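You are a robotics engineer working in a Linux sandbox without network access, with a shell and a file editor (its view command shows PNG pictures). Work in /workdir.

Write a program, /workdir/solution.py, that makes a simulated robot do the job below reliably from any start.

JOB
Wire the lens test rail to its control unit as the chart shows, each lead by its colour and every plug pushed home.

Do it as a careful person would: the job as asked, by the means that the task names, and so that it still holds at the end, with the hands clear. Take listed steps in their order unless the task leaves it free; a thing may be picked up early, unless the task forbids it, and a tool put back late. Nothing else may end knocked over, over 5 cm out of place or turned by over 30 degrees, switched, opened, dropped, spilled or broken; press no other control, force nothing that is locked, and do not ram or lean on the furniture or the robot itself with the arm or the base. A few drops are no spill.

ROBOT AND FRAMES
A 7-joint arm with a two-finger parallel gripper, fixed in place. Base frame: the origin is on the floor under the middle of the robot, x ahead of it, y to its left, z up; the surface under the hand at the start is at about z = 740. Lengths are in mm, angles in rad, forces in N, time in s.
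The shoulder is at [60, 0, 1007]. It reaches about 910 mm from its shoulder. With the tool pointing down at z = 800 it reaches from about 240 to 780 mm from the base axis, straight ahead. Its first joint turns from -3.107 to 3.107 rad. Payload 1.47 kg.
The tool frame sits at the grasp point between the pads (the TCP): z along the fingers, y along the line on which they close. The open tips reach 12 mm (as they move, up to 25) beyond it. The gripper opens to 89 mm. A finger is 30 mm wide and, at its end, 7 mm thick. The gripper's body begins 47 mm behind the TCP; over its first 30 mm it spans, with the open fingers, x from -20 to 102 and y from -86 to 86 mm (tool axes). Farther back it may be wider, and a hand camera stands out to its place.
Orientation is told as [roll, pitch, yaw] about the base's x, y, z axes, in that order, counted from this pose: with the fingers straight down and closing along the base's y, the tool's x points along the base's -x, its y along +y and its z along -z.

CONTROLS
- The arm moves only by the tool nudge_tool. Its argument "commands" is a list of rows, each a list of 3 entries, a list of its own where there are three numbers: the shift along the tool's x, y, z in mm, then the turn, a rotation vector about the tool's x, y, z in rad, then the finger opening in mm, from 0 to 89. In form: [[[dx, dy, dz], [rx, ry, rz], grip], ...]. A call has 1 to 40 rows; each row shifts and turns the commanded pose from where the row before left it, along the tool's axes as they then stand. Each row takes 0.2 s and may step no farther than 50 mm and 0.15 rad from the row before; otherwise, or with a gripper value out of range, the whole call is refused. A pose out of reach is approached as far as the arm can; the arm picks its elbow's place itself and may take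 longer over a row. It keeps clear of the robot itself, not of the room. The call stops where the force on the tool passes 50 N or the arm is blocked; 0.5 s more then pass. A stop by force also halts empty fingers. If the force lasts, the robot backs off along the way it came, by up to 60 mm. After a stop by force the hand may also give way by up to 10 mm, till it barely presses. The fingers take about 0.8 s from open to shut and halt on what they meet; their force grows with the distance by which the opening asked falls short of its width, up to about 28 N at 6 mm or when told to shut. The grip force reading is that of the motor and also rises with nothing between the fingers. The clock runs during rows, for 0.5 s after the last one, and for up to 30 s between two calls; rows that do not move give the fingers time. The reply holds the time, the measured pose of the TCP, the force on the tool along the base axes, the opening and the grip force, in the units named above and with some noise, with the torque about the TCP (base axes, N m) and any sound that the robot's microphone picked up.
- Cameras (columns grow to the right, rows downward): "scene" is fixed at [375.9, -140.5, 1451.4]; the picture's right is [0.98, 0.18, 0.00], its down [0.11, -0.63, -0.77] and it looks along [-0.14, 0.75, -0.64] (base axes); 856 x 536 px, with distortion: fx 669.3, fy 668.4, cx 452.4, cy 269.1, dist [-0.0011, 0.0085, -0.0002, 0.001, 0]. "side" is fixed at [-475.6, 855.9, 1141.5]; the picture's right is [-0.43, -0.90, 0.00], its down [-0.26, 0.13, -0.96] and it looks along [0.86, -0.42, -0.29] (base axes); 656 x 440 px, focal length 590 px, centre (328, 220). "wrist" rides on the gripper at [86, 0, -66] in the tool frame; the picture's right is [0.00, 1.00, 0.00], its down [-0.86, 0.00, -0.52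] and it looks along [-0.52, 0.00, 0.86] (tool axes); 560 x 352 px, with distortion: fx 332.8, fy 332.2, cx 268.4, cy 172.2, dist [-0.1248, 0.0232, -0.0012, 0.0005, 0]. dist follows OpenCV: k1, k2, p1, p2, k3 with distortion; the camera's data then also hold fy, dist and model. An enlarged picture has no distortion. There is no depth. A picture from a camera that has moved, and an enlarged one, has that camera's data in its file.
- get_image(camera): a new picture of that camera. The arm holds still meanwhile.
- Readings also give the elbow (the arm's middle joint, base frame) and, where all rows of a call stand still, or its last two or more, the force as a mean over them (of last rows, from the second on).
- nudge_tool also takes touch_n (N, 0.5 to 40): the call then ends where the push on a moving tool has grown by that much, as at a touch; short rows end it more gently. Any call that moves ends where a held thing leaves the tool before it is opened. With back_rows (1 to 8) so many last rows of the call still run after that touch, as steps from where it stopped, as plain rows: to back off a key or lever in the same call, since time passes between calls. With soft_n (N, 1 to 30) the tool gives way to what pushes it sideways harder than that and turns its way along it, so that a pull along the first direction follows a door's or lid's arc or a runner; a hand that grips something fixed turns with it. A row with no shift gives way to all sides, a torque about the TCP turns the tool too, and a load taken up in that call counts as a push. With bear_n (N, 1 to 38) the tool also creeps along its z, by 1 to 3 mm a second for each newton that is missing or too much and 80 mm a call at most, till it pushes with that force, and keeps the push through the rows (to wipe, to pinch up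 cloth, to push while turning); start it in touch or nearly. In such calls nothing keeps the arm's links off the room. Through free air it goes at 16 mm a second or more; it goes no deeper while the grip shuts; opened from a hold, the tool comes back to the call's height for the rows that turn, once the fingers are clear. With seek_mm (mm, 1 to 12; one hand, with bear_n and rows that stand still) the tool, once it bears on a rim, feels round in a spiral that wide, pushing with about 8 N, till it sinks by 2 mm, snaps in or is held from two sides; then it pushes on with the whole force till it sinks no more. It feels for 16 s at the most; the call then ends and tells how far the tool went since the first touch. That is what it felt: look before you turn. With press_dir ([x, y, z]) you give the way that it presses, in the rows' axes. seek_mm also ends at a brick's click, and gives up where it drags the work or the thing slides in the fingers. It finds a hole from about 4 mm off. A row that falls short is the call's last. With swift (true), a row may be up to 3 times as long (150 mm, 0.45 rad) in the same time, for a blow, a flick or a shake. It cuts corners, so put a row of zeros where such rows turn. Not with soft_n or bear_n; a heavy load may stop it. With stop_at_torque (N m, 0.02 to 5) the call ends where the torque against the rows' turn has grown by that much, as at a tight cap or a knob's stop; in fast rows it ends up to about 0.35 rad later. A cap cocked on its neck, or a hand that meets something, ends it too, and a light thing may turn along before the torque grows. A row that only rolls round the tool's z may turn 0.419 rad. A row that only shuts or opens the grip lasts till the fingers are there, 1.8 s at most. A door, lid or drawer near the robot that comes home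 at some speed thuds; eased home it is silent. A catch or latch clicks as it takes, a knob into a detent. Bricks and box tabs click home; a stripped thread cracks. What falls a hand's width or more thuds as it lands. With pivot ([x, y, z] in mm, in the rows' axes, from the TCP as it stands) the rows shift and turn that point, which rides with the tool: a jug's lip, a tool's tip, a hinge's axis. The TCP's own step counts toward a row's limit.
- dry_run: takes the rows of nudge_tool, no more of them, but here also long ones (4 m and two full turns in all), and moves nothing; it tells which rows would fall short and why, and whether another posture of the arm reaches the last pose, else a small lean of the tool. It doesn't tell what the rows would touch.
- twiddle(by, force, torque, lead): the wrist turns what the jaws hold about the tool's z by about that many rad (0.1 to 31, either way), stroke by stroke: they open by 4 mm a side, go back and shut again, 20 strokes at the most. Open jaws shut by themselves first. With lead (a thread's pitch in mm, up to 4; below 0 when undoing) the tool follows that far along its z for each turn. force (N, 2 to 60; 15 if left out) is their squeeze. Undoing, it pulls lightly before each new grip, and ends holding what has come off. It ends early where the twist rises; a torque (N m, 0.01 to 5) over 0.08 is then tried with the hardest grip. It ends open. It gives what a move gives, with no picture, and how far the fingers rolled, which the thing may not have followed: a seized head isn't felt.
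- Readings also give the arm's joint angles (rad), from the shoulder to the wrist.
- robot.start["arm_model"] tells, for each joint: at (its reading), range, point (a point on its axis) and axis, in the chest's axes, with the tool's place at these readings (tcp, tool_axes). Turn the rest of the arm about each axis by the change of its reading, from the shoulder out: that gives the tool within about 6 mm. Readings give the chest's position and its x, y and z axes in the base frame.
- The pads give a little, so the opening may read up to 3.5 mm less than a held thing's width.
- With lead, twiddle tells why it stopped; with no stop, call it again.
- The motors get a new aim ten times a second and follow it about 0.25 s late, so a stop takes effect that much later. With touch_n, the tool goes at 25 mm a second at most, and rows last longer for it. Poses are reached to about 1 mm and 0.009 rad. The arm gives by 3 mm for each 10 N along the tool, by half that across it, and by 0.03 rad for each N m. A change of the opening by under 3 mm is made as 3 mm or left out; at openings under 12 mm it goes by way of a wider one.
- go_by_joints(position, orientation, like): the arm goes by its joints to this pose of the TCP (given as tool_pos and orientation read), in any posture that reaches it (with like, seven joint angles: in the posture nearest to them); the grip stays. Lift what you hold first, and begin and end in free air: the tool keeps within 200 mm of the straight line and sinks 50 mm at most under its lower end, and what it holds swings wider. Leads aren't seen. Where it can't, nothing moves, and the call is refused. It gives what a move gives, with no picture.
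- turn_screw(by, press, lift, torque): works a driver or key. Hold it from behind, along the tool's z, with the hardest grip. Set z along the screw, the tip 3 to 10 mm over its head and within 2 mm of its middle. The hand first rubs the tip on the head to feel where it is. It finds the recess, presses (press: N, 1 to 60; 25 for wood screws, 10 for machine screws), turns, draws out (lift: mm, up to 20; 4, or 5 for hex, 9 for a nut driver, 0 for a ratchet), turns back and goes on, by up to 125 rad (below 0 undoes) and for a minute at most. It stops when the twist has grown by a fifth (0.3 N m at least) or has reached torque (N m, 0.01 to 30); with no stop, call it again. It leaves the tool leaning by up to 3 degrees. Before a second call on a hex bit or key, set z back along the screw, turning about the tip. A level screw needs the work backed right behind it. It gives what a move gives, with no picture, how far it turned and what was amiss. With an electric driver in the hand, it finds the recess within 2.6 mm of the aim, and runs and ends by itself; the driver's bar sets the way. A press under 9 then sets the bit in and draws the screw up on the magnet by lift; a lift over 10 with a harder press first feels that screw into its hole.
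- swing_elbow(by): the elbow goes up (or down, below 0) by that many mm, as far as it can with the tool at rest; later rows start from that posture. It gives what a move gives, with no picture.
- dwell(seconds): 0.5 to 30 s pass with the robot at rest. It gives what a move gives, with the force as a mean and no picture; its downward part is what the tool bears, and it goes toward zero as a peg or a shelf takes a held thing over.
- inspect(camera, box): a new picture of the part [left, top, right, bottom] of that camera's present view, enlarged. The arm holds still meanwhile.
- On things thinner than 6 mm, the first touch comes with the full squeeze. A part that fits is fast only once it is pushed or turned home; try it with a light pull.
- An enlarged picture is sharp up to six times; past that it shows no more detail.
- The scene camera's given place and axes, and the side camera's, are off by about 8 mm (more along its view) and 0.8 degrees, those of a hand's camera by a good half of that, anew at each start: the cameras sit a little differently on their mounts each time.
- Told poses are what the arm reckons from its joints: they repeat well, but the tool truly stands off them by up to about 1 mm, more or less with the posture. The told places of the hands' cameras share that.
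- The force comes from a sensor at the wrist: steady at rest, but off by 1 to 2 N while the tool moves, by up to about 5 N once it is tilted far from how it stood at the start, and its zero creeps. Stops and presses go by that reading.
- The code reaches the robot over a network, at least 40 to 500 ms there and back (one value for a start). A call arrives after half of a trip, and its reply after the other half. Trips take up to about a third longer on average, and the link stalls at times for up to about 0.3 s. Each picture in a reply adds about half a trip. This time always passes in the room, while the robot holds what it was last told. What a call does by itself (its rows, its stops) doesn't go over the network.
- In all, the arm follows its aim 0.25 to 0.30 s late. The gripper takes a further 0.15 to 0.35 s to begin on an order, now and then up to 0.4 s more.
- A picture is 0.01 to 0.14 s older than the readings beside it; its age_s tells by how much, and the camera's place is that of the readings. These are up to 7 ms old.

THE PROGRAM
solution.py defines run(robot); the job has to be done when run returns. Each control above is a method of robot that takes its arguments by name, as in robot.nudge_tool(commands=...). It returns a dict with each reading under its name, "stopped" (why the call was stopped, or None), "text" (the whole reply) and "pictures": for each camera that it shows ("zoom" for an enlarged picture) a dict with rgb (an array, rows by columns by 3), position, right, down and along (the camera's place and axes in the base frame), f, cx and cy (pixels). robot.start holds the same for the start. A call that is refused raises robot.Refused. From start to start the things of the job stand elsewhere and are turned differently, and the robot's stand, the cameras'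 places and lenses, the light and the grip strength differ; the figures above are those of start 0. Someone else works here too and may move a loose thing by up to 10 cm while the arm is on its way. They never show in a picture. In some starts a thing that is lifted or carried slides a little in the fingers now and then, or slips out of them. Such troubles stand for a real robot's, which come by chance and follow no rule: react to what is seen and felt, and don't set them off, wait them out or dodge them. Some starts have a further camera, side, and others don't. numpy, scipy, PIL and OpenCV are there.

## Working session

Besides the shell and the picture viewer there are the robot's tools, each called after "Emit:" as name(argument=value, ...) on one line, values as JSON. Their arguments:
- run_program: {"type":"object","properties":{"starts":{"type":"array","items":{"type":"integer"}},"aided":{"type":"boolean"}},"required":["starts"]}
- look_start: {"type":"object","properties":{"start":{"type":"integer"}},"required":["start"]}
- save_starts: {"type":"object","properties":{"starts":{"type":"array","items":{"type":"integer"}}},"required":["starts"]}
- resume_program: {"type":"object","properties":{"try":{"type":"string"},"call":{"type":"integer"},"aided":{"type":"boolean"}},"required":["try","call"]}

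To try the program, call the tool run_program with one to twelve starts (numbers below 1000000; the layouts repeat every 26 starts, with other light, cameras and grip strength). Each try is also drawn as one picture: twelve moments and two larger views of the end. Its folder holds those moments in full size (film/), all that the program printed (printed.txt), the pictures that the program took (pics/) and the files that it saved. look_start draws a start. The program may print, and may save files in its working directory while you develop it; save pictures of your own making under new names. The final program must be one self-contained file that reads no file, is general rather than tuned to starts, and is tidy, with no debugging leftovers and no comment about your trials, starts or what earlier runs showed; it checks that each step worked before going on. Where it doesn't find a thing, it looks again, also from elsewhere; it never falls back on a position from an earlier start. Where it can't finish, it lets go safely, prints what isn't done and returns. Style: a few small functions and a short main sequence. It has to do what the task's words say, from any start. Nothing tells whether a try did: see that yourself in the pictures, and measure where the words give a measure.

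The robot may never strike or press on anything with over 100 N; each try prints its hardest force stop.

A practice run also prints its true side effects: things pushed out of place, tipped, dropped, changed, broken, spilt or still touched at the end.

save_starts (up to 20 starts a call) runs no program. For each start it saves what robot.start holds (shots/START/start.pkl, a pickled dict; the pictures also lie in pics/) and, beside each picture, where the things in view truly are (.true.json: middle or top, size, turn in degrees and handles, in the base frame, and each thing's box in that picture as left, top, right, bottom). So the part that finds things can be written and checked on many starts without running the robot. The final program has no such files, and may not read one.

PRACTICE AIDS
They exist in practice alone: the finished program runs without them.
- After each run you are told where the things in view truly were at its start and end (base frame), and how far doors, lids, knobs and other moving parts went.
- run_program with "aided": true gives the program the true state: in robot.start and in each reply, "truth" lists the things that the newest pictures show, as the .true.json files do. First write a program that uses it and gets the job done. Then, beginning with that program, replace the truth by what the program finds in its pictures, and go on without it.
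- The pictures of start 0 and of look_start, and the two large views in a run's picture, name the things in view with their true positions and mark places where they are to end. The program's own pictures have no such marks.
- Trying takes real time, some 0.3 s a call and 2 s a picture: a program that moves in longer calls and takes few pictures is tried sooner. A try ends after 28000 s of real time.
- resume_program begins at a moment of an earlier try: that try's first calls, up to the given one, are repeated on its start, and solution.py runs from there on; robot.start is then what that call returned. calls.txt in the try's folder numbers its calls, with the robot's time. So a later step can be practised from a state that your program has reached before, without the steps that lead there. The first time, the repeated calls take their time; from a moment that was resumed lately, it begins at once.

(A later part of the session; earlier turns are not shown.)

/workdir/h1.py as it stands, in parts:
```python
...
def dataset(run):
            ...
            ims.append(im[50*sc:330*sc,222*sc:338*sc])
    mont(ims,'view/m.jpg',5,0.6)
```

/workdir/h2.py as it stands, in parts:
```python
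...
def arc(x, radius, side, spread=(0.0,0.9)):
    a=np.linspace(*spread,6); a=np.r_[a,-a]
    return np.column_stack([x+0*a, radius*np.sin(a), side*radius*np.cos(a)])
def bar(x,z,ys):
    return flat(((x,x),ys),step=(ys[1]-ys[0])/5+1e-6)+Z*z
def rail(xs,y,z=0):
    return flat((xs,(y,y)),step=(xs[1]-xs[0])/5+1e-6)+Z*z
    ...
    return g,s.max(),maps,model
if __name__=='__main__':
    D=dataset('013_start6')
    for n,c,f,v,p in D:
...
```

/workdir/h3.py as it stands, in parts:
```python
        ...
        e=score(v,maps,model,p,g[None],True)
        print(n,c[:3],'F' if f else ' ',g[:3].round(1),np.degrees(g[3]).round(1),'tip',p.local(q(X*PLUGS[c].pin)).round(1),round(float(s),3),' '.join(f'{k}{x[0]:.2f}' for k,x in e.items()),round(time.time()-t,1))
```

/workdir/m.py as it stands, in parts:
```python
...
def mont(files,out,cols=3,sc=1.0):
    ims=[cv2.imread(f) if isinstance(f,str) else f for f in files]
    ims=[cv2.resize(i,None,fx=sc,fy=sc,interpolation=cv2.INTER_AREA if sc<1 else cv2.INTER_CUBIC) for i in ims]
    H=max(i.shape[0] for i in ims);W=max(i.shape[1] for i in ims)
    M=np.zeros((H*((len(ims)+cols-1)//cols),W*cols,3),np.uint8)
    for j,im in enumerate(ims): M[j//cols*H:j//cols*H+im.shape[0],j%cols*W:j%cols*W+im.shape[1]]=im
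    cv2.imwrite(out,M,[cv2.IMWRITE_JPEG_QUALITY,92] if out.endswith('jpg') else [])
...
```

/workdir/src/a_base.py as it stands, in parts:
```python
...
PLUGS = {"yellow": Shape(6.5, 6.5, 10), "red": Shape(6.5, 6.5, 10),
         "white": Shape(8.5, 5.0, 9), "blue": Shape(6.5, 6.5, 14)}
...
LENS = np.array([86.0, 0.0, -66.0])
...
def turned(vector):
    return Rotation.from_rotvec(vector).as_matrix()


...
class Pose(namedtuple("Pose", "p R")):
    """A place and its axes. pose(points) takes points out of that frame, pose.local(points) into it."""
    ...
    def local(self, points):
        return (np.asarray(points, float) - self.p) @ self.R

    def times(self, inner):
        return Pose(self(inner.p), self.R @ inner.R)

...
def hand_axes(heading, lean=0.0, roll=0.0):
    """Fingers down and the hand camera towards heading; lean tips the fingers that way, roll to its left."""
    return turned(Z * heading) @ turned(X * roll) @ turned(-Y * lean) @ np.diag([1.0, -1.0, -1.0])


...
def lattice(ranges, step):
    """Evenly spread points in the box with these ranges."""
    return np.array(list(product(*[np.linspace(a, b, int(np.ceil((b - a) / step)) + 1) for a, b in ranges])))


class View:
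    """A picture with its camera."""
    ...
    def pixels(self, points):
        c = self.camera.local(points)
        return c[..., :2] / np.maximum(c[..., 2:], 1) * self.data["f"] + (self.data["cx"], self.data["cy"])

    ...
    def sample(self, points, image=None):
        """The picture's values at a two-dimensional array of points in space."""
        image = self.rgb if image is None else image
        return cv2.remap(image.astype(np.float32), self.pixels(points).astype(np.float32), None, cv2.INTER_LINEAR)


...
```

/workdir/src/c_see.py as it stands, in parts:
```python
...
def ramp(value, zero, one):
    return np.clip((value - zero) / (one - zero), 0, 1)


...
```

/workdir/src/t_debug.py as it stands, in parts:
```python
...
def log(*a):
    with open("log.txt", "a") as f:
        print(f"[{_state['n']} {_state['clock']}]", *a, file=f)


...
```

```bash
cd /workdir && cat > h4.py <<'E'
from h2 import *
AX=np.array([[0,1,0],[-0.857,0,-0.515],[-0.515,0,0.857]]).T
def tool_of(v):
    nom=View(v.data).camera; R=nom.R@AX.T
    return Pose(nom.p-R@LENS,R)
def outline(colour):
    w,h,pin=PLUGS[colour]
    if colour=='white':
        across=dict(low=bar(-0.45,-4.7,(6.6,7.4)),tip=bar(9.3,1.2,(1,4.5)),rear=bar(-29.9,4.7,(1,7)),top=bar(0,4.2,(1,7)))
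        along=dict(side=rail((-5,-1.5),8.5,4),pin=rail((1,6),6.0,2.25),relief=rail((-39,-37),3.05))
    else:
        r=1.75 if colour=='blue' else 2.75
        across=dict(low=arc(-0.45,6.15,-1,(0.55,1.1)),root=arc(-0.1,r,1),tip=arc(pin-(0.2 if r<2 else 0.1),r*0.6,1,(0,0.6)),rear=arc(-29.5,6.05,1,(0.3,1.0)),top=arc(-0.1,5.7,1))
        along=dict(side=rail((-5,-1.5),6.45),relief=rail((-39,-37),3.05))
    return across,along
GAM=2.2
def edge_maps(view,blur):
    im=cv2.GaussianBlur((view.rgb.astype(np.float32)/255)**GAM,(0,0),blur)
    light=cv2.GaussianBlur(im.mean(2),(0,0),10)+0.02
    return [np.sqrt(np.linalg.norm(g,axis=2)*blur/light) for g in np.gradient(im,axis=(0,1))]
def poses(plug,G):
    R=turned(G[:,3:4]*Y+G[:,4:5]*Z)
    return G[:,:3]@plug.R.T+plug.p, plug.R@R
def score(view,maps,model,plug,G,each=False):
    p,R=poses(plug,G); out={}
    for m,groups in zip(maps,model):
        for k,P in groups.items():
            out[k]=view.sample(P@R.transpose(0,2,1)+p[:,None],m).mean(1)
    return out if each else np.mean(list(out.values()),0)
def fit(view,colour,plug,fixed=False):
    model=outline(colour)
    ray=plug.local(view.camera.p)*(1,0,1); ray/=np.linalg.norm(ray); ac=np.cross(Y,ray)
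    B=np.array([[*ac,0,0],[*ray*3,0,0],[0,1,0,0,0],[0,0,0,0.05,0],[0,0,0,0,0.02]])
    if fixed: B[1]=0;B[3]=0
    G=lattice([(-9,9),(-2,2),(-1,1),(-10,10),(0,0)],1)@B
    for step,blur in((0.6,3),(0.4,2),(0.25,1.5),(0.15,1),(0.1,1),(0.05,1),(0.03,1)):
        maps=edge_maps(view,blur)
        s=score(view,maps,model,plug,G)
        best=G[np.argsort(-s)[:12]]
        G=(best[:,None]+lattice([(-1,1)]*5,1)@B*step).reshape(-1,5)
    s=score(view,maps,model,plug,G); g=G[s.argmax()]
    return g,s.max(),maps,model
def data(run='013_start6',lean=0.09):
    out=[]
    for n,c,f,v,p in dataset(run):
        t=tool_of(v); held=Pose(t.local(p.p)*(1,0,1),hand_axes(0,lean).T)
        out.append((n,c,f,v,t.times(held)))
    return out
def crop(v,q,model,sc=3):
    im=cv2.resize(v.rgb[...,::-1],None,fx=sc,fy=sc,interpolation=cv2.INTER_CUBIC)
    for gr in model:
        for P in gr.values():
            for a in v.pixels(q(P)): cv2.circle(im,tuple(np.int32(np.round((a+0.5)*sc-0.5))),1,(255,0,255),-1)
    return im[55*sc:350*sc,232*sc:328*sc]
if __name__=='__main__':
    D=data(); ims=[]
    for n,c,f,v,p in D:
        g,s,maps,model=fit(v,c,p)
        pp,RR=poses(p,g[None]); q=Pose(pp[0],RR[0])
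        e=score(v,maps,model,p,g[None],True)
        print(n,c[:3],'F' if f else ' ',g[:3].round(1),np.degrees(g[3:]).round(1),'tip',p.local(q(X*PLUGS[c].pin)).round(1),round(float(s),3),' '.join(f'{x[0]:.2f}' for k,x in e.items()))
        if n in(104,128,173,176,257,338): ims.append(crop(v,q,model))
    mont(ims,'view/m.jpg',6,1)
E
python3 h4.py
```

```text
35 yel F [-0.2 -0.7 -0.9] [-1.1 -0.7] tip [ 9.8 -0.8 -0.7] 0.604 0.67 0.43 0.29 0.49 0.62 0.94 0.78
38 yel   [ 1.3 -0.4  2.5] [-4.8 -0.3] tip [11.2 -0.5  3.3] 0.573 0.74 0.17 0.72 0.61 0.46 0.65 0.66
59 red F [-0.5 -0.3 -0.8] [-2.4  0.1] tip [ 9.5 -0.2 -0.3] 0.597 0.74 0.49 0.80 0.36 0.31 0.91 0.58
101 yel F [ 0.4 -0.4 -0.2] [-1.3 -0.4] tip [10.4 -0.5  0. ] 0.589 0.73 0.42 0.25 0.45 0.63 0.91 0.73
104 yel   [-0.5 -0.2 -1.3] [-1.3  0.1] tip [ 9.5 -0.2 -1.1] 0.516 0.44 0.36 0.59 0.44 0.51 0.65 0.61
125 red F [ 0.4 -0.4 -0.7] [-1.7  0.3] tip [10.4 -0.3 -0.4] 0.618 0.65 0.38 0.83 0.48 0.42 0.91 0.65
128 red   [ 0.5 -0.4 -0.5] [-1.6 -0.1] tip [10.5 -0.4 -0.2] 0.59 0.69 0.38 0.60 0.71 0.38 0.68 0.69
149 whi F [ 0.5 -0.4  0.1] [-0.7 -0.3] tip [ 9.5 -0.4  0.2] 0.693 0.43 0.92 0.65 0.54 0.92 0.70 0.70
152 whi   [ 1.  -0.2  0.9] [-1.4  0.1] tip [10.  -0.2  1.1] 0.61 0.40 0.64 0.75 0.41 0.67 0.73 0.66
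173 yel F [-2.4 -0.1 -2.3] [20.6  0.8] tip [ 7.   0.1 -5.9] 0.64 0.54 0.48 0.77 0.55 0.54 0.86 0.75
176 yel   [-4.1 -0.5 -5.2] [25.4  0.3] tip [ 4.9 -0.5 -9.5] 0.553 0.45 0.48 0.65 0.65 0.51 0.56 0.58
197 yel F [-3.1 -0.5 -4.5] [25.7 -0.3] tip [ 5.9 -0.6 -8.8] 0.645 0.67 0.55 0.78 0.50 0.58 0.78 0.67
200 yel   [-3.  -0.3 -4.2] [26.3  0.7] tip [ 6.  -0.1 -8.6] 0.536 0.47 0.55 0.62 0.51 0.50 0.55 0.55
221 yel F [-5.2 -0.4 -5.4] [24.7  0.1] tip [ 3.9 -0.4 -9.5] 0.62 0.63 0.50 0.70 0.44 0.70 0.69 0.67
224 yel   [-5.7 -0.6 -6.8] [28.  0.] tip [  3.1  -0.6 -11.5] 0.552 0.43 0.53 0.71 0.61 0.45 0.55 0.58
233 yel   [-1.5 -0.4  2.9] [5.5 0.2] tip [ 8.4 -0.3  1.9] 0.579 0.54 0.48 0.40 0.71 0.54 0.66 0.72
254 yel F [-5.3 -0.8 -8.5] [25.4 -0.4] tip [  3.7  -0.8 -12.8] 0.598 0.67 0.64 0.48 0.43 0.62 0.67 0.67
257 yel   [-3.8 -0.5 -7. ] [30.7  1. ] tip [  4.8  -0.3 -12.1] 0.531 0.44 0.57 0.75 0.48 0.44 0.53 0.51
266 yel   [-6.1 -0.8 -7.4] [30.3  1.1] tip [  2.5  -0.6 -12.5] 0.53 0.32 0.53 0.81 0.52 0.41 0.52 0.59
287 yel F [-4.7 -0.7 -7.6] [28.2 -1. ] tip [  4.1  -0.9 -12.3] 0.602 0.64 0.58 0.75 0.44 0.55 0.67 0.59
290 yel   [-4.6 -0.8 -7.4] [31.   0.1] tip [  3.9  -0.7 -12.6] 0.553 0.51 0.55 0.69 0.63 0.42 0.53 0.54
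311 yel F [-4.2 -0.6 -5.4] [26.3 -0.3] tip [ 4.7 -0.6 -9.8] 0.633 0.66 0.50 0.77 0.48 0.71 0.69 0.62
314 yel   [-4.6 -0.6 -6.9] [29.2 -0.1] tip [  4.1  -0.6 -11.7] 0.535 0.42 0.52 0.67 0.57 0.46 0.55 0.56
335 yel F [-4.3 -0.4 -4.9] [25.   0.2] tip [ 4.8 -0.3 -9.2] 0.629 0.63 0.52 0.77 0.49 0.66 0.70 0.63
338 yel   [-5.  -0.7 -6.8] [29.2 -0.2] tip [  3.7  -0.7 -11.7] 0.571 0.40 0.55 0.70 0.73 0.46 0.54 0.61
347 yel   [-6.  -0.9 -7.7] [28.6 -0.9] tip [  2.8  -1.1 -12.5] 0.555 0.36 0.54 0.65 0.77 0.43 0.53 0.60
375 blu F [ 0.3 -0.3 -0. ] [-1.3  0.1] tip [14.3 -0.3  0.3] 0.685 0.87 0.45 1.13 0.44 0.46 0.87 0.57
378 blu   [ 0.1 -0.4 -0.4] [-1.3 -0.7] tip [14.1 -0.6 -0. ] 0.591 0.58 0.40 0.81 0.71 0.55 0.59 0.51
399 red F [-0.9 -0.4 -0.8] [-1.9 -0.1] tip [ 9.1 -0.4 -0.4] 0.626 0.68 0.42 0.85 0.47 0.46 0.90 0.60
402 red   [ 1.3 -0.4  3.2] [-5.2 -0.5] tip [11.2 -0.5  4.1] 0.601 0.59 0.22 0.69 0.74 0.55 0.73 0.70
423 blu F [ 0.4 -0.3  0.1] [-1.1  0.3] tip [14.4 -0.2  0.4] 0.69 0.82 0.50 1.12 0.42 0.46 0.88 0.62
426 blu   [ 0.2 -0.4  1.9] [-4.4 -0.4] tip [14.2 -0.4  2.9] 0.598 0.47 0.52 0.78 0.77 0.51 0.62 0.51
466 whi F [ 0.7 -0.2  0.2] [0.4 0.4] tip [ 9.7 -0.2  0.1] 0.686 0.38 0.79 0.65 0.53 0.93 0.79 0.73
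469 whi   [ 0.8 -0.2  0.6] [-0.2  0.5] tip [ 9.8 -0.1  0.6] 0.584 0.38 0.67 0.53 0.43 0.64 0.75 0.68
```

View /workdir/view/m.jpg

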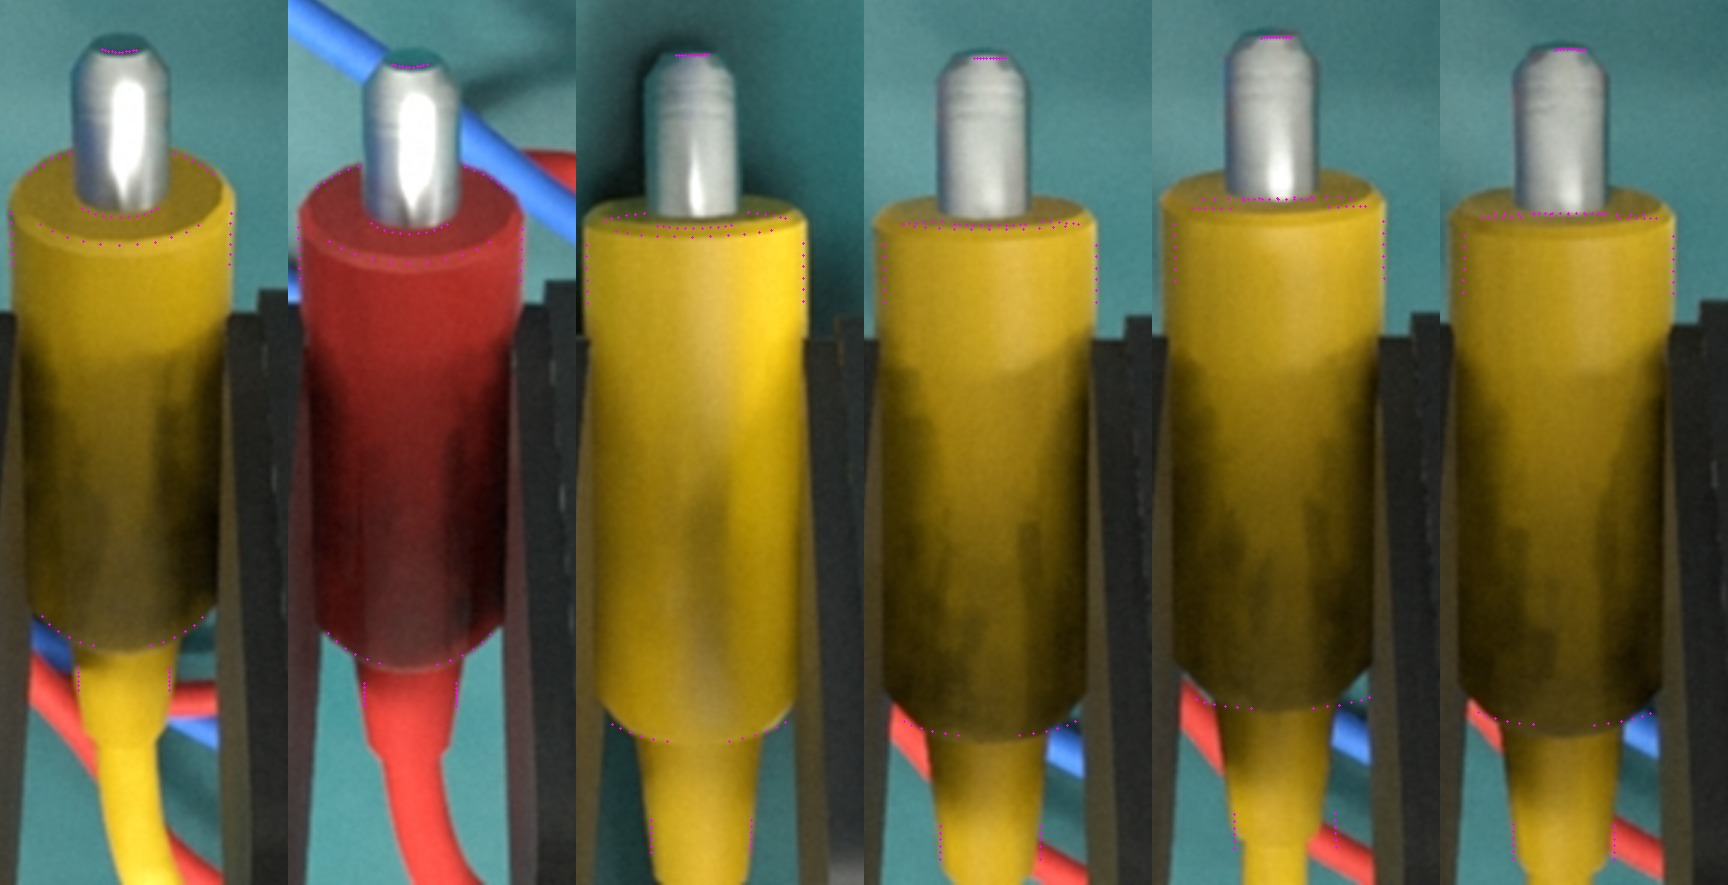

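```bash
cd /workdir && cat > h5.py <<'E'
from h4 import *
TINT={"yellow":(0.6,0.4,-1),"red":(1,-0.5,-0.5),"blue":(-0.1,-0.9,1),"white":(1,-0.5,0)}
def outline(colour):
    # (points, outward direction in the picture: rows, columns), weight
    w,h,pin=PLUGS[colour]
    if colour=='white':
        front=[bar(-0.3,-4.7,(6.6,7.4)),bar(9.3,1.2,(1,4.5))]; rear=bar(-29.8,4.7,(4.5,7)); sides=[rail((-5,-1.5),8.5,4),rail((1,6),6.0,2.25)]
    else:
        r=1.75 if colour=='blue' else 2.75
        front=[arc(-0.4,6.15,-1,(0.55,1.1)),arc(-0.0,r,1,(0,0.7))]; rear=arc(-29.5,6.1,1,(0.7,1.1)); sides=[rail((-5.5,-1.5),6.45)]
    out=[(P,0,1) for P in front]+[(rear,0,-1)]
    for P in sides: out+=[(P[P[:,1]>0],1,1),(P[P[:,1]<0],1,-1)]
    return out
def edge_maps(view,colour,blur):
    im=(view.rgb.astype(np.float32)/255)**GAM
    tint=cv2.GaussianBlur(im@np.float32(TINT[colour]),(0,0),blur)
    light=cv2.GaussianBlur(im.mean(2),(0,0),8)+0.02
    return [np.sign(g)*np.sqrt(abs(g)*blur/light) for g in np.gradient(tint)]
def score(view,maps,model,plug,G,each=False):
    p,R=poses(plug,G)
    out=[sg*view.sample(P@R.transpose(0,2,1)+p[:,None],maps[ax]).mean(1) for P,ax,sg in model]
    return out if each else np.mean(out,0)
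def fit(view,colour,plug,fixed=False,prior=0.0):
    model=outline(colour)
    ray=plug.local(view.camera.p)*(1,0,1); ray/=np.linalg.norm(ray); ac=np.cross(Y,ray)
    B=np.array([[*ac,0,0],[*ray*3,0,0],[0,1,0,0,0],[0,0,0,0.05,0]])
    if fixed: B[1]=0;B[3]=0
    G=lattice([(-9,9),(-2,2),(-1,1),(-10,10)],1)@B
    for step,blur in((0.6,3),(0.4,2),(0.25,1.5),(0.15,1),(0.1,1),(0.05,1),(0.03,1)):
        maps=edge_maps(view,colour,blur)
        s=score(view,maps,model,plug,G)-prior*(G[:,:3]@ray)**2
        best=G[np.argsort(-s)[:12]]
        G=(best[:,None]+lattice([(-1,1)]*4,1)@B*step).reshape(-1,5)
    s=score(view,maps,model,plug,G)-prior*(G[:,:3]@ray)**2; g=G[s.argmax()]
    return g,s.max(),maps,model
def crop(v,q,model,sc=3):
    im=cv2.resize(v.rgb[...,::-1],None,fx=sc,fy=sc,interpolation=cv2.INTER_CUBIC)
    for P,_,_ in model:
            for a in v.pixels(q(P)): cv2.circle(im,tuple(np.int32(np.round((a+0.5)*sc-0.5))),1,(255,0,255),-1)
    return im[55*sc:350*sc,232*sc:328*sc]
if __name__=='__main__':
    D=data(); ims=[]
    for n,c,f,v,p in D:
        g,s,maps,model=fit(v,c,p,prior=0.001)
        pp,RR=poses(p,g[None]); q=Pose(pp[0],RR[0])
        e=score(v,maps,model,p,g[None],True)
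        print(n,c[:3],'F' if f else ' ',g[:3].round(1),np.degrees(g[3]).round(1),'tip',p.local(q(X*PLUGS[c].pin))[2].round(1),round(float(s),2),' '.join(f'{x[0]:.2f}' for x in e))
        if n in(104,426,173,176,257,152): ims.append(crop(v,q,model))
    mont(ims,'view/m.jpg',6,0.8)
E
python3 h5.py
```

```text
35 yel F [ 0.2 -0.5 -0.3] -1.0 tip -0.1 0.62 0.64 0.37 0.52 0.78 0.77
38 yel   [ 1.9 -0.4  0.9] -31.4 tip 6.1 0.42 0.25 0.49 0.16 0.57 0.64
59 red F [ 0.3 -0.3  0.3] -1.1 tip 0.5 0.75 0.81 0.55 0.55 0.95 0.89
101 yel F [ 0.6 -0.3  0.1] -1.2 tip 0.3 0.63 0.66 0.39 0.54 0.81 0.74
104 yel   [ 0.7 -0.3  0.3] -1.0 tip 0.4 0.55 0.51 0.41 0.56 0.54 0.74
125 red F [ 1.1 -0.4 -0. ] -0.5 tip 0.1 0.73 0.76 0.54 0.51 0.85 0.99
128 red   [ 1.2 -0.4  0.3] -1.3 tip 0.6 0.64 0.63 0.44 0.71 0.70 0.75
149 whi F [ 0.6 -0.4  0.2] -0.6 tip 0.3 0.4 0.17 0.50 0.47 0.51 0.47 0.31 0.39
152 whi   [ 0.8 -0.3  0.9] 1.6 tip 0.6 0.35 0.24 0.37 0.25 0.41 0.48 0.33 0.36
173 yel F [-1.8 -0.2 -0.5] 14.4 tip -3.0 0.58 0.43 0.38 0.55 0.73 0.80
176 yel   [-1.7 -0.3 -0.7] 22.8 tip -4.6 0.55 0.38 0.49 0.62 0.55 0.71
197 yel F [-0.2 -0.3  0. ] 15.6 tip -2.6 0.58 0.32 0.51 0.52 0.74 0.81
200 yel   [-0.1 -0.2  1. ] 25.3 tip -3.2 0.53 0.41 0.51 0.46 0.56 0.69
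221 yel F [-1.  -0.3  1.4] 11.7 tip -0.6 0.58 0.30 0.58 0.50 0.76 0.77
224 yel   [-2.4 -0.2 -0.3] 19.2 tip -3.6 0.51 0.27 0.47 0.57 0.56 0.69
233 yel   [-1.2 -0.2  3.5] 8.2 tip 2.1 0.53 0.51 0.35 0.52 0.60 0.70
254 yel F [ 1.2 -0.3  1.8] 8.7 tip 0.3 0.57 0.33 0.56 0.49 0.73 0.76
257 yel   [-0.6 -0.3 -0.1] 22.3 tip -3.9 0.52 0.33 0.47 0.56 0.53 0.70
266 yel   [ 0.6 -0.3  2.8] 15.8 tip 0.1 0.45 0.21 0.36 0.44 0.56 0.71
287 yel F [ 0.6 -0.4  1.5] 10.0 tip -0.3 0.59 0.32 0.56 0.52 0.77 0.78
290 yel   [-1.7 -0.4 -1.3] 20.3 tip -4.8 0.52 0.34 0.48 0.56 0.54 0.71
311 yel F [ 0.  -0.4  1.3] 12.5 tip -0.9 0.61 0.35 0.57 0.55 0.81 0.76
314 yel   [-1.2 -0.3 -0.3] 21.6 tip -4.0 0.51 0.35 0.43 0.50 0.57 0.72
335 yel F [-0.3 -0.3  1.4] 12.2 tip -0.8 0.58 0.34 0.56 0.49 0.77 0.77
338 yel   [ 0.6 -0.3  1.8] 16.8 tip -1.1 0.55 0.48 0.33 0.69 0.54 0.71
347 yel   [ 0.3 -0.3  3.1] 10.2 tip 1.3 0.56 0.44 0.47 0.72 0.54 0.69
375 blu F [ 0.4 -0.3  0.1] -1.0 tip 0.4 0.61 0.76 0.47 0.34 0.76 0.73
378 blu   [-0.6 -0.4  1.7] -30.2 tip 8.8 0.32 0.28 0.43 0.10 0.31 0.50
399 red F [-0.1 -0.3  0.1] -1.3 tip 0.3 0.74 0.81 0.55 0.52 0.84 0.99
402 red   [ 0.1 -0.3  0.5] -1.9 tip 0.9 0.7 0.65 0.57 0.66 0.77 0.84
423 blu F [ 0.3 -0.3  0.1] -1.1 tip 0.3 0.62 0.73 0.45 0.40 0.73 0.77
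426 blu   [ 0.1 -0.3  1.6] -2.9 tip 2.3 0.41 0.42 0.51 0.06 0.45 0.62
466 whi F [ 0.7 -0.2  0.4] 0.1 tip 0.4 0.42 0.17 0.44 0.49 0.49 0.48 0.42 0.42
469 whi   [ 4.2 -0.3 -0.4] -28.9 tip 3.9 0.31 0.07 0.39 0.08 0.33 0.37 0.48 0.49
```

```bash
cd /workdir && cat > h6.py <<'E'
import h5
from h5 import *
MODE=sys.argv[1] if len(sys.argv)>1 else 'a'
def outline(colour):
    w,h,pin=PLUGS[colour]
    if colour=='white':
        out=[(bar(-0.2,-4.6,(6.6,7.4)),0,1),(bar(9.3,1.2,(1,4.5)),0,1),(bar(-29.8,4.7,(1,7)),2,1)]; sides=[rail((-5,-1.5),8.5,4),rail((1,6),6.0,2.25)]
    else:
        r=1.75 if colour=='blue' else 2.75
        out=[(arc(0,5.7,-1,(0.55,0.95)),0,1),(arc(-0.0,r,1,(0,0.7)),0,1)]; sides=[rail((-5.5,-1.5),6.45)]
        if 'r' in MODE: out+=[(arc(-29.5,6.1,1,(0.0,1.0)),2,1)]
        if 't' in MODE: out+=[(arc(pin-0.1,0.6*r,1,(0,0.6)),3,1)]
    for P in sides: out+=[(P[P[:,1]>0],1,1),(P[P[:,1]<0],1,-1)]
    return out
def edge_maps(view,colour,blur):
    im=cv2.GaussianBlur((view.rgb.astype(np.float32)/255)**GAM,(0,0),blur)
    light=cv2.GaussianBlur(im.mean(2),(0,0),8)+0.02
    gs=[*np.gradient(im@np.float32(TINT[colour])), np.linalg.norm(np.gradient(im,axis=0),axis=2)/2, np.gradient(im.mean(2),axis=0)/2]
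    return [np.sign(g)*np.sqrt(abs(g)*blur/light) for g in gs]
h5.outline=outline;h5.edge_maps=edge_maps
if __name__=='__main__':
    D=data(); ims=[]
    for n,c,f,v,p in D:
        txt=''
        for MODE in ('a','r','t','rt'):
            g,s,maps,model=fit(v,c,p,prior=0.001)
            pp,RR=poses(p,g[None]); q=Pose(pp[0],RR[0])
            txt+=f' | {g[0]:5.1f} {g[2]:5.1f} {np.degrees(g[3]):5.1f} {s:.2f}'
        print(f'{n:3d}',c[:3],'F' if f else ' ',txt)
E
python3 h6.py
```

```text
 35 yel F  |  -0.1   1.3 -16.8 0.65 |   0.2  -0.4  -0.9 0.56 |   0.0  -0.2  -4.4 0.58 |   0.3   0.6  -3.4 0.52
 38 yel    |   1.9   1.2 -24.6 0.49 |   1.8   0.9 -27.6 0.42 |  -0.9  -0.4  21.3 0.44 |  -0.9  -0.4  21.3 0.39
 59 red F  |   0.5   0.7   0.2 0.79 |   0.4   0.5  -0.7 0.69 |  -0.1  -0.0  -4.2 0.71 |   0.2   0.6  -3.5 0.62
101 yel F  |   1.0   0.9   0.3 0.64 |   0.7   0.2  -1.3 0.57 |   0.4   0.3  -4.2 0.58 |   0.9   1.1  -3.5 0.52
104 yel    |   0.3   1.8 -17.8 0.55 |   0.6   0.1  -1.1 0.51 |   0.2  -0.4  -4.7 0.50 |   0.5   0.5  -2.9 0.46
125 red F  |   1.4   0.5   1.0 0.77 |   1.1   0.1  -0.9 0.69 |   0.6  -0.4  -3.6 0.69 |   1.1   0.5  -2.6 0.63
128 red    |   1.6   0.9   1.1 0.63 |   1.0   0.2  -1.5 0.59 |   1.0   0.5  -3.6 0.57 |   1.2   0.9  -3.1 0.55
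149 whi F  |   0.6   0.3  -0.7 0.40 |   0.6   0.3  -0.7 0.40 |   0.6   0.3  -0.7 0.40 |   0.6   0.3  -0.7 0.40
152 whi    |   0.8   0.5  -0.9 0.39 |   0.8   0.5  -0.9 0.39 |   0.8   0.5  -0.9 0.39 |   0.8   0.5  -0.9 0.39
173 yel F  |  -1.4  -0.2  28.3 0.65 |  -1.4  -0.2  28.2 0.54 |  -1.5  -0.3  27.3 0.59 |  -1.4  -0.1  27.0 0.51
176 yel    |  -1.5   0.0  28.3 0.55 |  -0.5   0.7  14.1 0.53 |  -1.6  -0.0  27.5 0.51 |  -0.7   0.4  13.6 0.49
197 yel F  |  -1.0  -0.2  27.9 0.67 |  -0.9  -0.2  27.9 0.56 |  -1.3  -0.7  27.7 0.61 |  -1.2  -0.5  27.6 0.52
200 yel    |  -1.3  -0.8  28.0 0.57 |  -1.0  -0.3  28.3 0.51 |  -1.6  -1.1  27.6 0.51 |  -1.6  -1.0  28.0 0.47
221 yel F  |  -2.3   0.6  27.3 0.68 |  -2.3   0.7  27.7 0.58 |  -2.3   0.6  27.4 0.63 |  -2.3   0.7  27.4 0.55
224 yel    |  -1.1   1.1  10.9 0.55 |  -1.1   1.3  11.7 0.53 |  -2.3   0.5  27.6 0.52 |  -1.2   1.3  11.3 0.50
233 yel    |  -2.0   4.1  -6.4 0.55 |  -2.0   2.4   5.4 0.51 |  -2.3   2.4   1.8 0.49 |  -2.0   3.1   3.1 0.47
254 yel F  |  -0.7   0.3  26.8 0.67 |  -0.7   0.3  26.7 0.57 |  -0.5   0.5  26.9 0.61 |  -0.5   0.5  26.9 0.54
257 yel    |   0.7   0.8   7.5 0.54 |   1.1   1.7   8.9 0.51 |   0.9   1.3   8.1 0.51 |   1.0   1.6   9.0 0.49
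266 yel    |  -0.1   2.8  -3.6 0.52 |   0.2   1.6   8.5 0.49 |  -0.3   1.3   3.0 0.47 |  -0.1   1.9   4.2 0.44
287 yel F  |  -0.9   0.4  28.3 0.68 |  -0.8   0.5  28.4 0.58 |  -0.9   0.5  28.3 0.62 |  -0.9   0.4  28.2 0.54
290 yel    |  -0.9   0.4  28.5 0.57 |   0.6   1.5  10.4 0.53 |  -1.0   0.3  28.4 0.53 |  -1.0   0.3  28.4 0.48
311 yel F  |  -1.9  -0.5  28.9 0.68 |  -2.0  -0.7  28.8 0.57 |  -1.7  -0.3  28.8 0.63 |  -1.9  -0.6  28.7 0.55
314 yel    |  -0.2   0.5  13.2 0.54 |  -0.1   0.9  13.3 0.52 |  -0.6   0.0  11.9 0.50 |  -0.4   0.5  12.8 0.48
335 yel F  |  -2.0  -0.2  28.0 0.68 |  -1.8   0.1  28.0 0.57 |  -1.9  -0.1  27.7 0.63 |  -0.6   1.0  13.2 0.54
338 yel    |   0.1   1.9  11.4 0.52 |   0.1   2.0  11.4 0.52 |  -0.4   1.1  10.7 0.49 |  -0.1   1.7  11.3 0.49
347 yel    |  -0.0   2.6   9.8 0.55 |  -0.1   2.5   9.4 0.54 |  -1.7   1.4  27.8 0.50 |  -0.2   2.3   9.5 0.51
375 blu F  |   0.5   0.3  -0.3 0.68 |   0.2  -0.1  -1.9 0.60 |   0.3   0.1  -1.6 0.66 |   0.2  -0.1  -1.8 0.60
378 blu    |  -4.1  -1.6  25.1 0.41 |   0.7   0.7  -2.3 0.41 |   0.4   0.1  -2.5 0.40 |   0.6   0.5  -2.3 0.41
399 red F  |   0.1   0.4   0.1 0.78 |  -0.2   0.1  -1.7 0.69 |  -0.4  -0.0  -4.5 0.71 |  -0.1   0.5  -3.2 0.63
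402 red    |   0.4   1.1  -0.4 0.70 |   0.1   0.5  -2.1 0.66 |  -0.1   0.4  -4.4 0.61 |  -0.0   0.6  -2.9 0.59
423 blu F  |   0.6   0.5  -0.3 0.67 |   0.4   0.1  -1.3 0.60 |   0.3   0.1  -1.4 0.65 |   0.3   0.1  -1.4 0.60
426 blu    |   0.3   2.0  -3.5 0.50 |   0.0   1.6  -4.4 0.51 |   0.0   1.6  -4.3 0.48 |   0.0   1.6  -4.4 0.49
466 whi F  |   0.6   0.3   0.1 0.41 |   0.6   0.3   0.1 0.41 |   0.6   0.3   0.1 0.41 |   0.6   0.3   0.1 0.41
469 whi    |   4.6  -0.9 -33.2 0.32 |   4.6  -0.9 -33.2 0.32 |   4.6  -0.9 -33.2 0.32 |   4.6  -0.9 -33.2 0.32
```

```bash
cd /workdir && cat > h7.py <<'E'
import h5
from h5 import *
MODE='a'
def outline(colour):
    w,h,pin=PLUGS[colour]
    if colour=='white':
        out=[(bar(-0.2,-4.6,(6.6,7.4)),0,1),(bar(9.3,1.2,(1,4.5)),0,1)]; sides=[rail((-5,-1.5),8.5,4),rail((1,6),6.0,2.25)]
        if 'r' in MODE: out+=[(bar(-29.8,4.7,(4.8,7)),0,-1)]
    else:
        r=1.75 if colour=='blue' else 2.75
        out=[(arc(0,5.7,-1,(0.55,0.95)),0,1),(arc(-0.0,r,1,(0,0.7)),0,1)]; sides=[rail((-5.5,-1.5),6.45)]
        if 'r' in MODE: out+=[(arc(-29.5,6.1,1,(0.85,1.1)),0,-1)]
    for P in sides: out+=[(P[P[:,1]>0],1,1),(P[P[:,1]<0],1,-1)]
    return out
def rawmask(view,colour):
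    light = np.log(cv2.GaussianBlur(view.rgb.astype(np.float32), (0, 0), 0.6) + 4)
    red, green, blue = light[..., 0] - light[..., 1], light[..., 1], light[..., 2] - light[..., 1]
    teal = np.float32(red < -0.27) * (abs(blue) < 0.2) + 1e-4
    blue = blue - np.average(blue, weights=teal)
    bright = ramp(green, 3.8, 4.1)
    return {"red": ramp(red, 0.15, 0.6) * ramp(blue, -0.8, -0.5),
             "yellow": ramp(blue, -0.33, -0.7) * ramp(red, 0.7, 0.45),
             "blue": ramp(blue, 0.15, 0.4),
             "white": ramp(abs(red), 0.25, 0.13) * ramp(abs(blue), 0.25, 0.15) * bright}[colour]
def edge_maps(view,colour,blur):
    im=cv2.GaussianBlur((view.rgb.astype(np.float32)/255)**GAM,(0,0),blur)
    light=cv2.GaussianBlur(im.mean(2),(0,0),8)+0.02
    gs=[np.sign(g)*np.sqrt(abs(g)*blur/light) for g in np.gradient(im@np.float32(TINT[colour]))]
    b=max(blur,1.5)
    ms=[g*b*2.5 for g in np.gradient(cv2.GaussianBlur(rawmask(view,colour),(0,0),b))]
    return [m+g*('t' in MODE) for m,g in zip(ms,gs)]
h5.outline=outline;h5.edge_maps=edge_maps
if __name__=='__main__':
    D=data(); ims=[]
    for n,c,f,v,p in D:
        txt=''
        for MODE in ('a','r','t','rt'):
            g,s,maps,model=fit(v,c,p,prior=0.002)
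            pp,RR=poses(p,g[None]); q=Pose(pp[0],RR[0])
            txt+=f' | {g[0]:5.1f} {g[2]:5.1f} {np.degrees(g[3]):5.1f} {s:.2f}'
        print(f'{n:3d}',c[:3],'F' if f else ' ',txt)
E
python3 h7.py
```

```text
 35 yel F  |   1.9   2.8  -0.1 0.76 |   1.2   1.7  -2.5 0.70 |   1.4   1.9   0.1 1.38 |   0.8   0.9  -1.9 1.28
 38 yel    |  -1.3  -2.3   6.6 0.63 |  -0.5  -1.5  -1.4 0.64 |   1.0  -0.1 -19.4 1.10 |   0.5   0.1  -2.1 0.99
 59 red F  |   2.1   3.4   0.7 0.76 |   1.3   2.0  -2.7 0.69 |   1.7   2.6   0.4 1.51 |   0.9   1.3  -2.1 1.39
101 yel F  |   2.7   3.8  -0.5 0.75 |   2.1   2.7  -3.3 0.69 |   2.3   3.0  -0.2 1.35 |   1.5   1.7  -2.5 1.28
104 yel    |  -0.4  -1.3   0.5 0.82 |  -0.7  -1.8  -0.8 0.78 |  -0.2  -1.0   0.4 1.34 |  -0.3  -1.2  -0.7 1.29
125 red F  |   3.0   3.0   2.1 0.76 |   2.0   1.4  -1.9 0.66 |   2.4   2.1   2.1 1.49 |   1.5   0.6  -0.9 1.35
128 red    |   0.6  -0.6   2.6 0.81 |  -0.0  -1.7  -0.4 0.74 |   0.8  -0.3   2.2 1.41 |   0.3  -1.2  -0.4 1.35
149 whi F  |   2.0   2.8  -0.1 0.60 |   1.9   2.5  -1.4 0.59 |   4.4   1.6 -24.3 0.88 |   1.5   1.7  -1.1 0.95
152 whi    |   5.2   0.6 -32.7 0.64 |   0.8   0.6  -1.0 0.61 |   4.8   0.5 -30.9 1.01 |   1.1   1.5   1.7 0.93
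173 yel F  |   1.0   2.8  19.9 0.74 |   0.4   1.4  15.3 0.65 |   0.5   2.0  19.0 1.27 |   0.0   1.0  15.5 1.18
176 yel    |  -2.3  -2.6  19.5 0.78 |  -2.2  -2.6  17.0 0.69 |  -1.5  -1.3  18.6 1.27 |  -2.0  -1.5  25.9 1.07
197 yel F  |   1.3   2.7  19.8 0.78 |   0.2   0.5  15.6 0.64 |   0.2   1.6  28.5 1.26 |  -0.0   0.2  15.8 1.21
200 yel    |  -1.6  -2.3  20.8 0.78 |  -1.8  -2.9  18.3 0.70 |  -1.0  -1.5  19.7 1.28 |  -0.9  -0.3  28.7 1.05
221 yel F  |   0.7   4.2  16.7 0.73 |  -0.3   2.0  11.2 0.62 |  -0.2   2.7  14.7 1.25 |  -0.9   1.3  11.9 1.16
224 yel    |  -2.2  -1.0  18.0 0.79 |  -2.7  -2.0  15.2 0.71 |  -2.1  -0.8  16.8 1.27 |  -1.2   0.7  18.8 1.11
233 yel    |  -2.8   1.3   7.6 0.83 |  -3.3   0.5   5.2 0.77 |  -2.5   1.8   7.2 1.34 |  -2.2   2.3   9.1 1.17
254 yel F  |   2.1   3.2  12.9 0.73 |   1.2   1.4   9.9 0.67 |   1.5   2.0  11.7 1.26 |   1.1   1.5   9.5 1.21
257 yel    |  -0.6  -1.9  15.3 0.81 |  -0.9  -2.6  13.3 0.75 |   0.2  -0.5  14.8 1.27 |  -0.6  -2.0  12.6 1.14
266 yel    |  -1.0  -0.0   8.7 0.83 |  -1.4  -0.8   7.0 0.76 |  -0.6   0.6   8.7 1.31 |  -1.1  -0.3   6.4 1.19
287 yel F  |   2.3   4.1  15.3 0.73 |   1.0   1.8  11.7 0.57 |   1.8   3.4  13.5 1.23 |   0.6   1.2  11.3 1.12
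290 yel    |  -0.8  -1.4  16.8 0.82 |  -1.5  -2.6  13.9 0.72 |  -0.7  -1.3  15.8 1.30 |   0.3   0.6  18.6 1.10
311 yel F  |   1.7   4.1  17.1 0.75 |   0.9   2.3  11.8 0.61 |   0.9   2.7  15.8 1.27 |   0.0   1.1  12.9 1.17
314 yel    |  -1.6  -2.0  19.0 0.79 |  -2.1  -3.0  17.0 0.70 |  -1.3  -1.5  18.5 1.27 |  -0.7  -0.2  22.0 1.06
335 yel F  |   1.3   3.8  17.2 0.76 |   0.7   2.3  11.5 0.62 |   0.7   2.9  15.9 1.26 |  -0.3   1.1  12.7 1.17
338 yel    |  -1.2  -0.6  18.2 0.81 |  -2.1  -2.3  15.8 0.74 |  -1.1  -0.4  17.6 1.28 |  -0.9  -0.2  18.2 1.18
347 yel    |  -1.7  -0.7  16.1 0.82 |  -2.2  -1.8  14.4 0.74 |  -1.1   0.1  16.0 1.28 |  -1.2  -0.1  15.5 1.20
375 blu F  |   3.1   4.4   0.7 0.72 |   2.2   2.8  -3.1 0.64 |   2.3   3.2   0.4 1.30 |   1.6   1.9  -2.4 1.19
378 blu    |   0.0  -0.6   1.9 0.78 |  -0.5  -1.4  -0.8 0.73 |   0.1  -0.4   1.4 1.16 |  -0.4  -1.3  -0.8 1.00
399 red F  |   2.1   3.7   1.2 0.75 |   1.2   2.1  -3.0 0.65 |   1.4   2.5   0.7 1.49 |   0.7   1.3  -2.2 1.34
402 red    |  -0.4  -0.4   1.6 0.81 |  -0.8  -1.2  -1.1 0.75 |  -0.2  -0.0   1.1 1.49 |  -0.6  -0.8  -1.2 1.41
423 blu F  |   2.8   4.0  -0.3 0.71 |   2.1   2.9  -3.2 0.66 |   2.1   3.0   0.2 1.31 |   1.6   2.2  -2.7 1.22
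426 blu    |   0.2   1.4   1.0 0.75 |  -0.6   0.2  -3.3 0.69 |   0.4   1.9  -0.4 1.23 |  -0.4   0.8  -4.2 1.04
466 whi F  |   2.1   2.9   0.4 0.58 |   2.0   2.5  -1.0 0.60 |   1.7   2.3   1.1 0.96 |   1.6   1.9  -0.5 0.98
469 whi    |   0.9   0.5   2.8 0.58 |   0.6  -0.0   0.9 0.59 |   4.3   0.5 -25.9 0.90 |   0.7   0.2   0.6 0.88
```

```bash
cd /workdir && cat > h8.py <<'E'
import h7
from h7 import *
def outline(colour):
    w,h,pin=PLUGS[colour]
    if colour=='white':
        out=[(bar(-0.2,-4.6,(6.6,7.4)),0,1),(bar(9.3,1.2,(1,4.5)),0,1),(bar(-29.8,4.7,(4.8,7)),0,-1)]; sides=[rail((-5,-1.5),8.5,4),rail((1,6),6.0,2.25)]
    else:
        r=1.75 if colour=='blue' else 2.75
        out=[(arc(0,5.7,-1,(0.55,0.95)),0,1),(arc(-0.0,r,1,(0,0.7)),0,1),(arc(-29.5,6.1,1,(0.85,1.1)),0,-1)]; sides=[rail((-5.5,-1.5),6.47)]
    for P in sides: out+=[(P[P[:,1]>0],1,1),(P[P[:,1]<0],1,-1)]
    return out
def fit(view,colour,plug,prior,stages,root):
    model=outline(colour)
    ray=plug.local(view.camera.p)*(1,0,1); ray/=np.linalg.norm(ray); ac=np.cross(Y,ray)
    B=np.array([[*ac,0,0],[*ray*3,0,0],[0,1,0,0,0],[0,0,0,0.05,0]])
    G=lattice([(-9,9),(-2,2),(-1,1),(-10,10)],1)@B
    mask=rawmask(view,colour); im=(view.rgb.astype(np.float32)/255)**GAM
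    tint=im@np.float32(TINT[colour]); light=cv2.GaussianBlur(im.mean(2),(0,0),8)+0.02
    for step,blur,fine in stages:
        maps=[g*blur*2.5 for g in np.gradient(cv2.GaussianBlur(tint if fine else mask,(0,0),blur))]
        if fine: maps=[np.sign(g)*abs(g/light)**root for g in maps]
        s=score(view,maps,model,plug,G)-prior*(G[:,:3]@ray)**2
        best=G[np.argsort(-s)[:12]]; g=best[0]
        if not fine: q=s.max()
        G=(best[:,None]+lattice([(-1,1)]*4,1)@B*step).reshape(-1,5)
    return g,q
if __name__=='__main__':
    D=data(); ims=[]
    S1=((0.6,3,0),(0.4,2,0),(0.25,2,0),(0.3,2,0),(0.25,1.2,1),(0.2,1,1),(0.15,1,1),(0.1,1,1),(0.05,1,1),(0.03,1,1))
    S2=((0.6,3,0),(0.4,2,0),(0.25,2,0),(0.15,2,0),(0.15,1.2,1),(0.15,1,1),(0.1,1,1),(0.1,1,1),(0.05,1,1),(0.03,1,1))
    for n,c,f,v,p in D:
        txt=''
        for a in ((0.002,S1,0.5),(0.002,S2,0.5),(0.002,S1,1)):
            g,s=fit(v,c,p,*a)
            txt+=f' | {g[0]:5.1f} {g[2]:5.1f} {np.degrees(g[3]):5.1f} {s:.2f}'
        print(f'{n:3d}',c[:3],'F' if f else ' ',txt)
E
python3 h8.py
```

```text
 35 yel F  |   0.1  -0.4  -0.9 0.76 |   0.1  -0.6  -0.6 0.76 |   0.2  -0.3  -0.9 0.76
 38 yel    |   1.7   1.8  -2.6 0.67 |   1.3   1.0  -1.9 0.67 |   1.3   1.3  -2.3 0.67
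 59 red F  |   0.2   0.2  -0.9 0.75 |   0.2   0.2  -0.9 0.75 |   0.2   0.2  -0.9 0.75
101 yel F  |   0.6   0.0  -1.1 0.76 |   0.6   0.0  -1.1 0.76 |   0.7   0.1  -1.3 0.76
104 yel    |   0.6   0.2  -0.9 0.80 |   0.6   0.2  -0.9 0.80 |   0.6   0.2  -0.9 0.80
125 red F  |   0.9  -0.3  -0.1 0.74 |   0.9  -0.3  -0.1 0.74 |   1.0  -0.1  -0.3 0.74
128 red    |   1.1   0.2  -1.1 0.80 |   1.1   0.2  -1.1 0.80 |   1.1   0.2  -1.1 0.80
149 whi F  |   0.6   0.3  -0.7 0.64 |   0.6   0.3  -0.7 0.64 |   0.6   0.3  -0.7 0.64
152 whi    |   0.8   0.9   2.1 0.63 |   0.9   1.0   2.0 0.63 |   0.7   0.8   2.1 0.63
173 yel F  |  -0.6   0.2  15.8 0.72 |  -0.6   0.2  15.8 0.72 |  -0.6   0.2  16.3 0.72
176 yel    |  -1.1   0.3  20.9 0.73 |  -1.5  -0.2  18.8 0.73 |  -1.2   0.1  20.9 0.73
197 yel F  |  -0.4  -0.1  15.5 0.71 |  -0.2  -0.0  15.6 0.71 |  -0.3  -0.2  15.8 0.71
200 yel    |  -0.5  -0.4  16.3 0.73 |  -1.0  -1.3  16.8 0.73 |  -0.5  -0.4  16.3 0.73
221 yel F  |  -1.3   1.0  11.9 0.70 |  -1.3   1.0  11.9 0.70 |  -1.4   0.8  12.3 0.70
224 yel    |  -1.6   0.9  17.6 0.75 |  -2.0   0.3  16.9 0.75 |  -1.7   0.8  18.0 0.75
233 yel    |  -1.3   3.6   8.3 0.79 |  -1.9   2.8   7.3 0.79 |  -1.3   3.6   8.3 0.79
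254 yel F  |   0.8   1.3   9.2 0.74 |   0.7   1.1   9.3 0.74 |   0.7   1.1   9.5 0.74
257 yel    |   0.1  -0.4  10.2 0.78 |   0.2  -0.5  11.0 0.78 |   0.4   0.1  10.2 0.78
266 yel    |  -0.3   0.7   6.0 0.78 |  -0.3   0.8   5.9 0.78 |  -0.1   1.3   5.7 0.78
287 yel F  |   0.3   1.0  10.2 0.67 |   0.3   1.0  10.2 0.67 |   0.3   1.0  10.2 0.67
290 yel    |  -1.0  -1.5  10.7 0.77 |  -1.0  -1.7  11.7 0.77 |  -0.9  -1.4  10.7 0.77
311 yel F  |  -0.4   0.7  12.7 0.69 |  -0.4   0.7  12.6 0.69 |  -0.4   0.7  12.7 0.69
314 yel    |  -1.0   0.2  20.1 0.75 |  -1.9  -2.7  14.0 0.75 |  -1.0   0.2  20.1 0.75
335 yel F  |  -0.8   0.6  12.7 0.69 |  -0.8   0.5  12.9 0.69 |  -0.9   0.3  12.9 0.69
338 yel    |   0.0   1.0  17.8 0.77 |  -0.9   0.4  16.3 0.77 |  -0.2   0.6  18.0 0.77
347 yel    |  -0.4   2.0  11.5 0.77 |  -1.0   1.1  12.9 0.77 |  -0.4   2.0  11.5 0.77
375 blu F  |   0.3  -0.2  -0.6 0.73 |   0.7   0.6  -1.3 0.73 |   0.3  -0.2  -0.7 0.73
378 blu    |   0.8   0.9  -1.0 0.78 |   0.7   0.6  -0.7 0.78 |   0.7   0.6  -0.9 0.78
399 red F  |  -0.2  -0.1  -1.1 0.73 |  -0.2  -0.1  -1.1 0.73 |  -0.2  -0.1  -1.1 0.73
402 red    |   0.1   0.5  -1.9 0.78 |   0.1   0.5  -1.7 0.78 |   0.1   0.6  -2.0 0.78
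423 blu F  |   0.3   0.0  -1.0 0.72 |   0.3   0.0  -1.0 0.72 |   0.3   0.0  -1.0 0.72
426 blu    |   0.0   1.6  -2.9 0.75 |   0.0   1.6  -2.9 0.75 |   0.2   2.0  -3.2 0.75
466 whi F  |   0.7   0.4  -0.0 0.63 |   0.7   0.4   0.0 0.63 |   0.8   0.4   0.1 0.63
469 whi    |   0.6   0.2   0.3 0.66 |   0.6   0.2   0.3 0.66 |   0.7   0.4  -0.0 0.66
```

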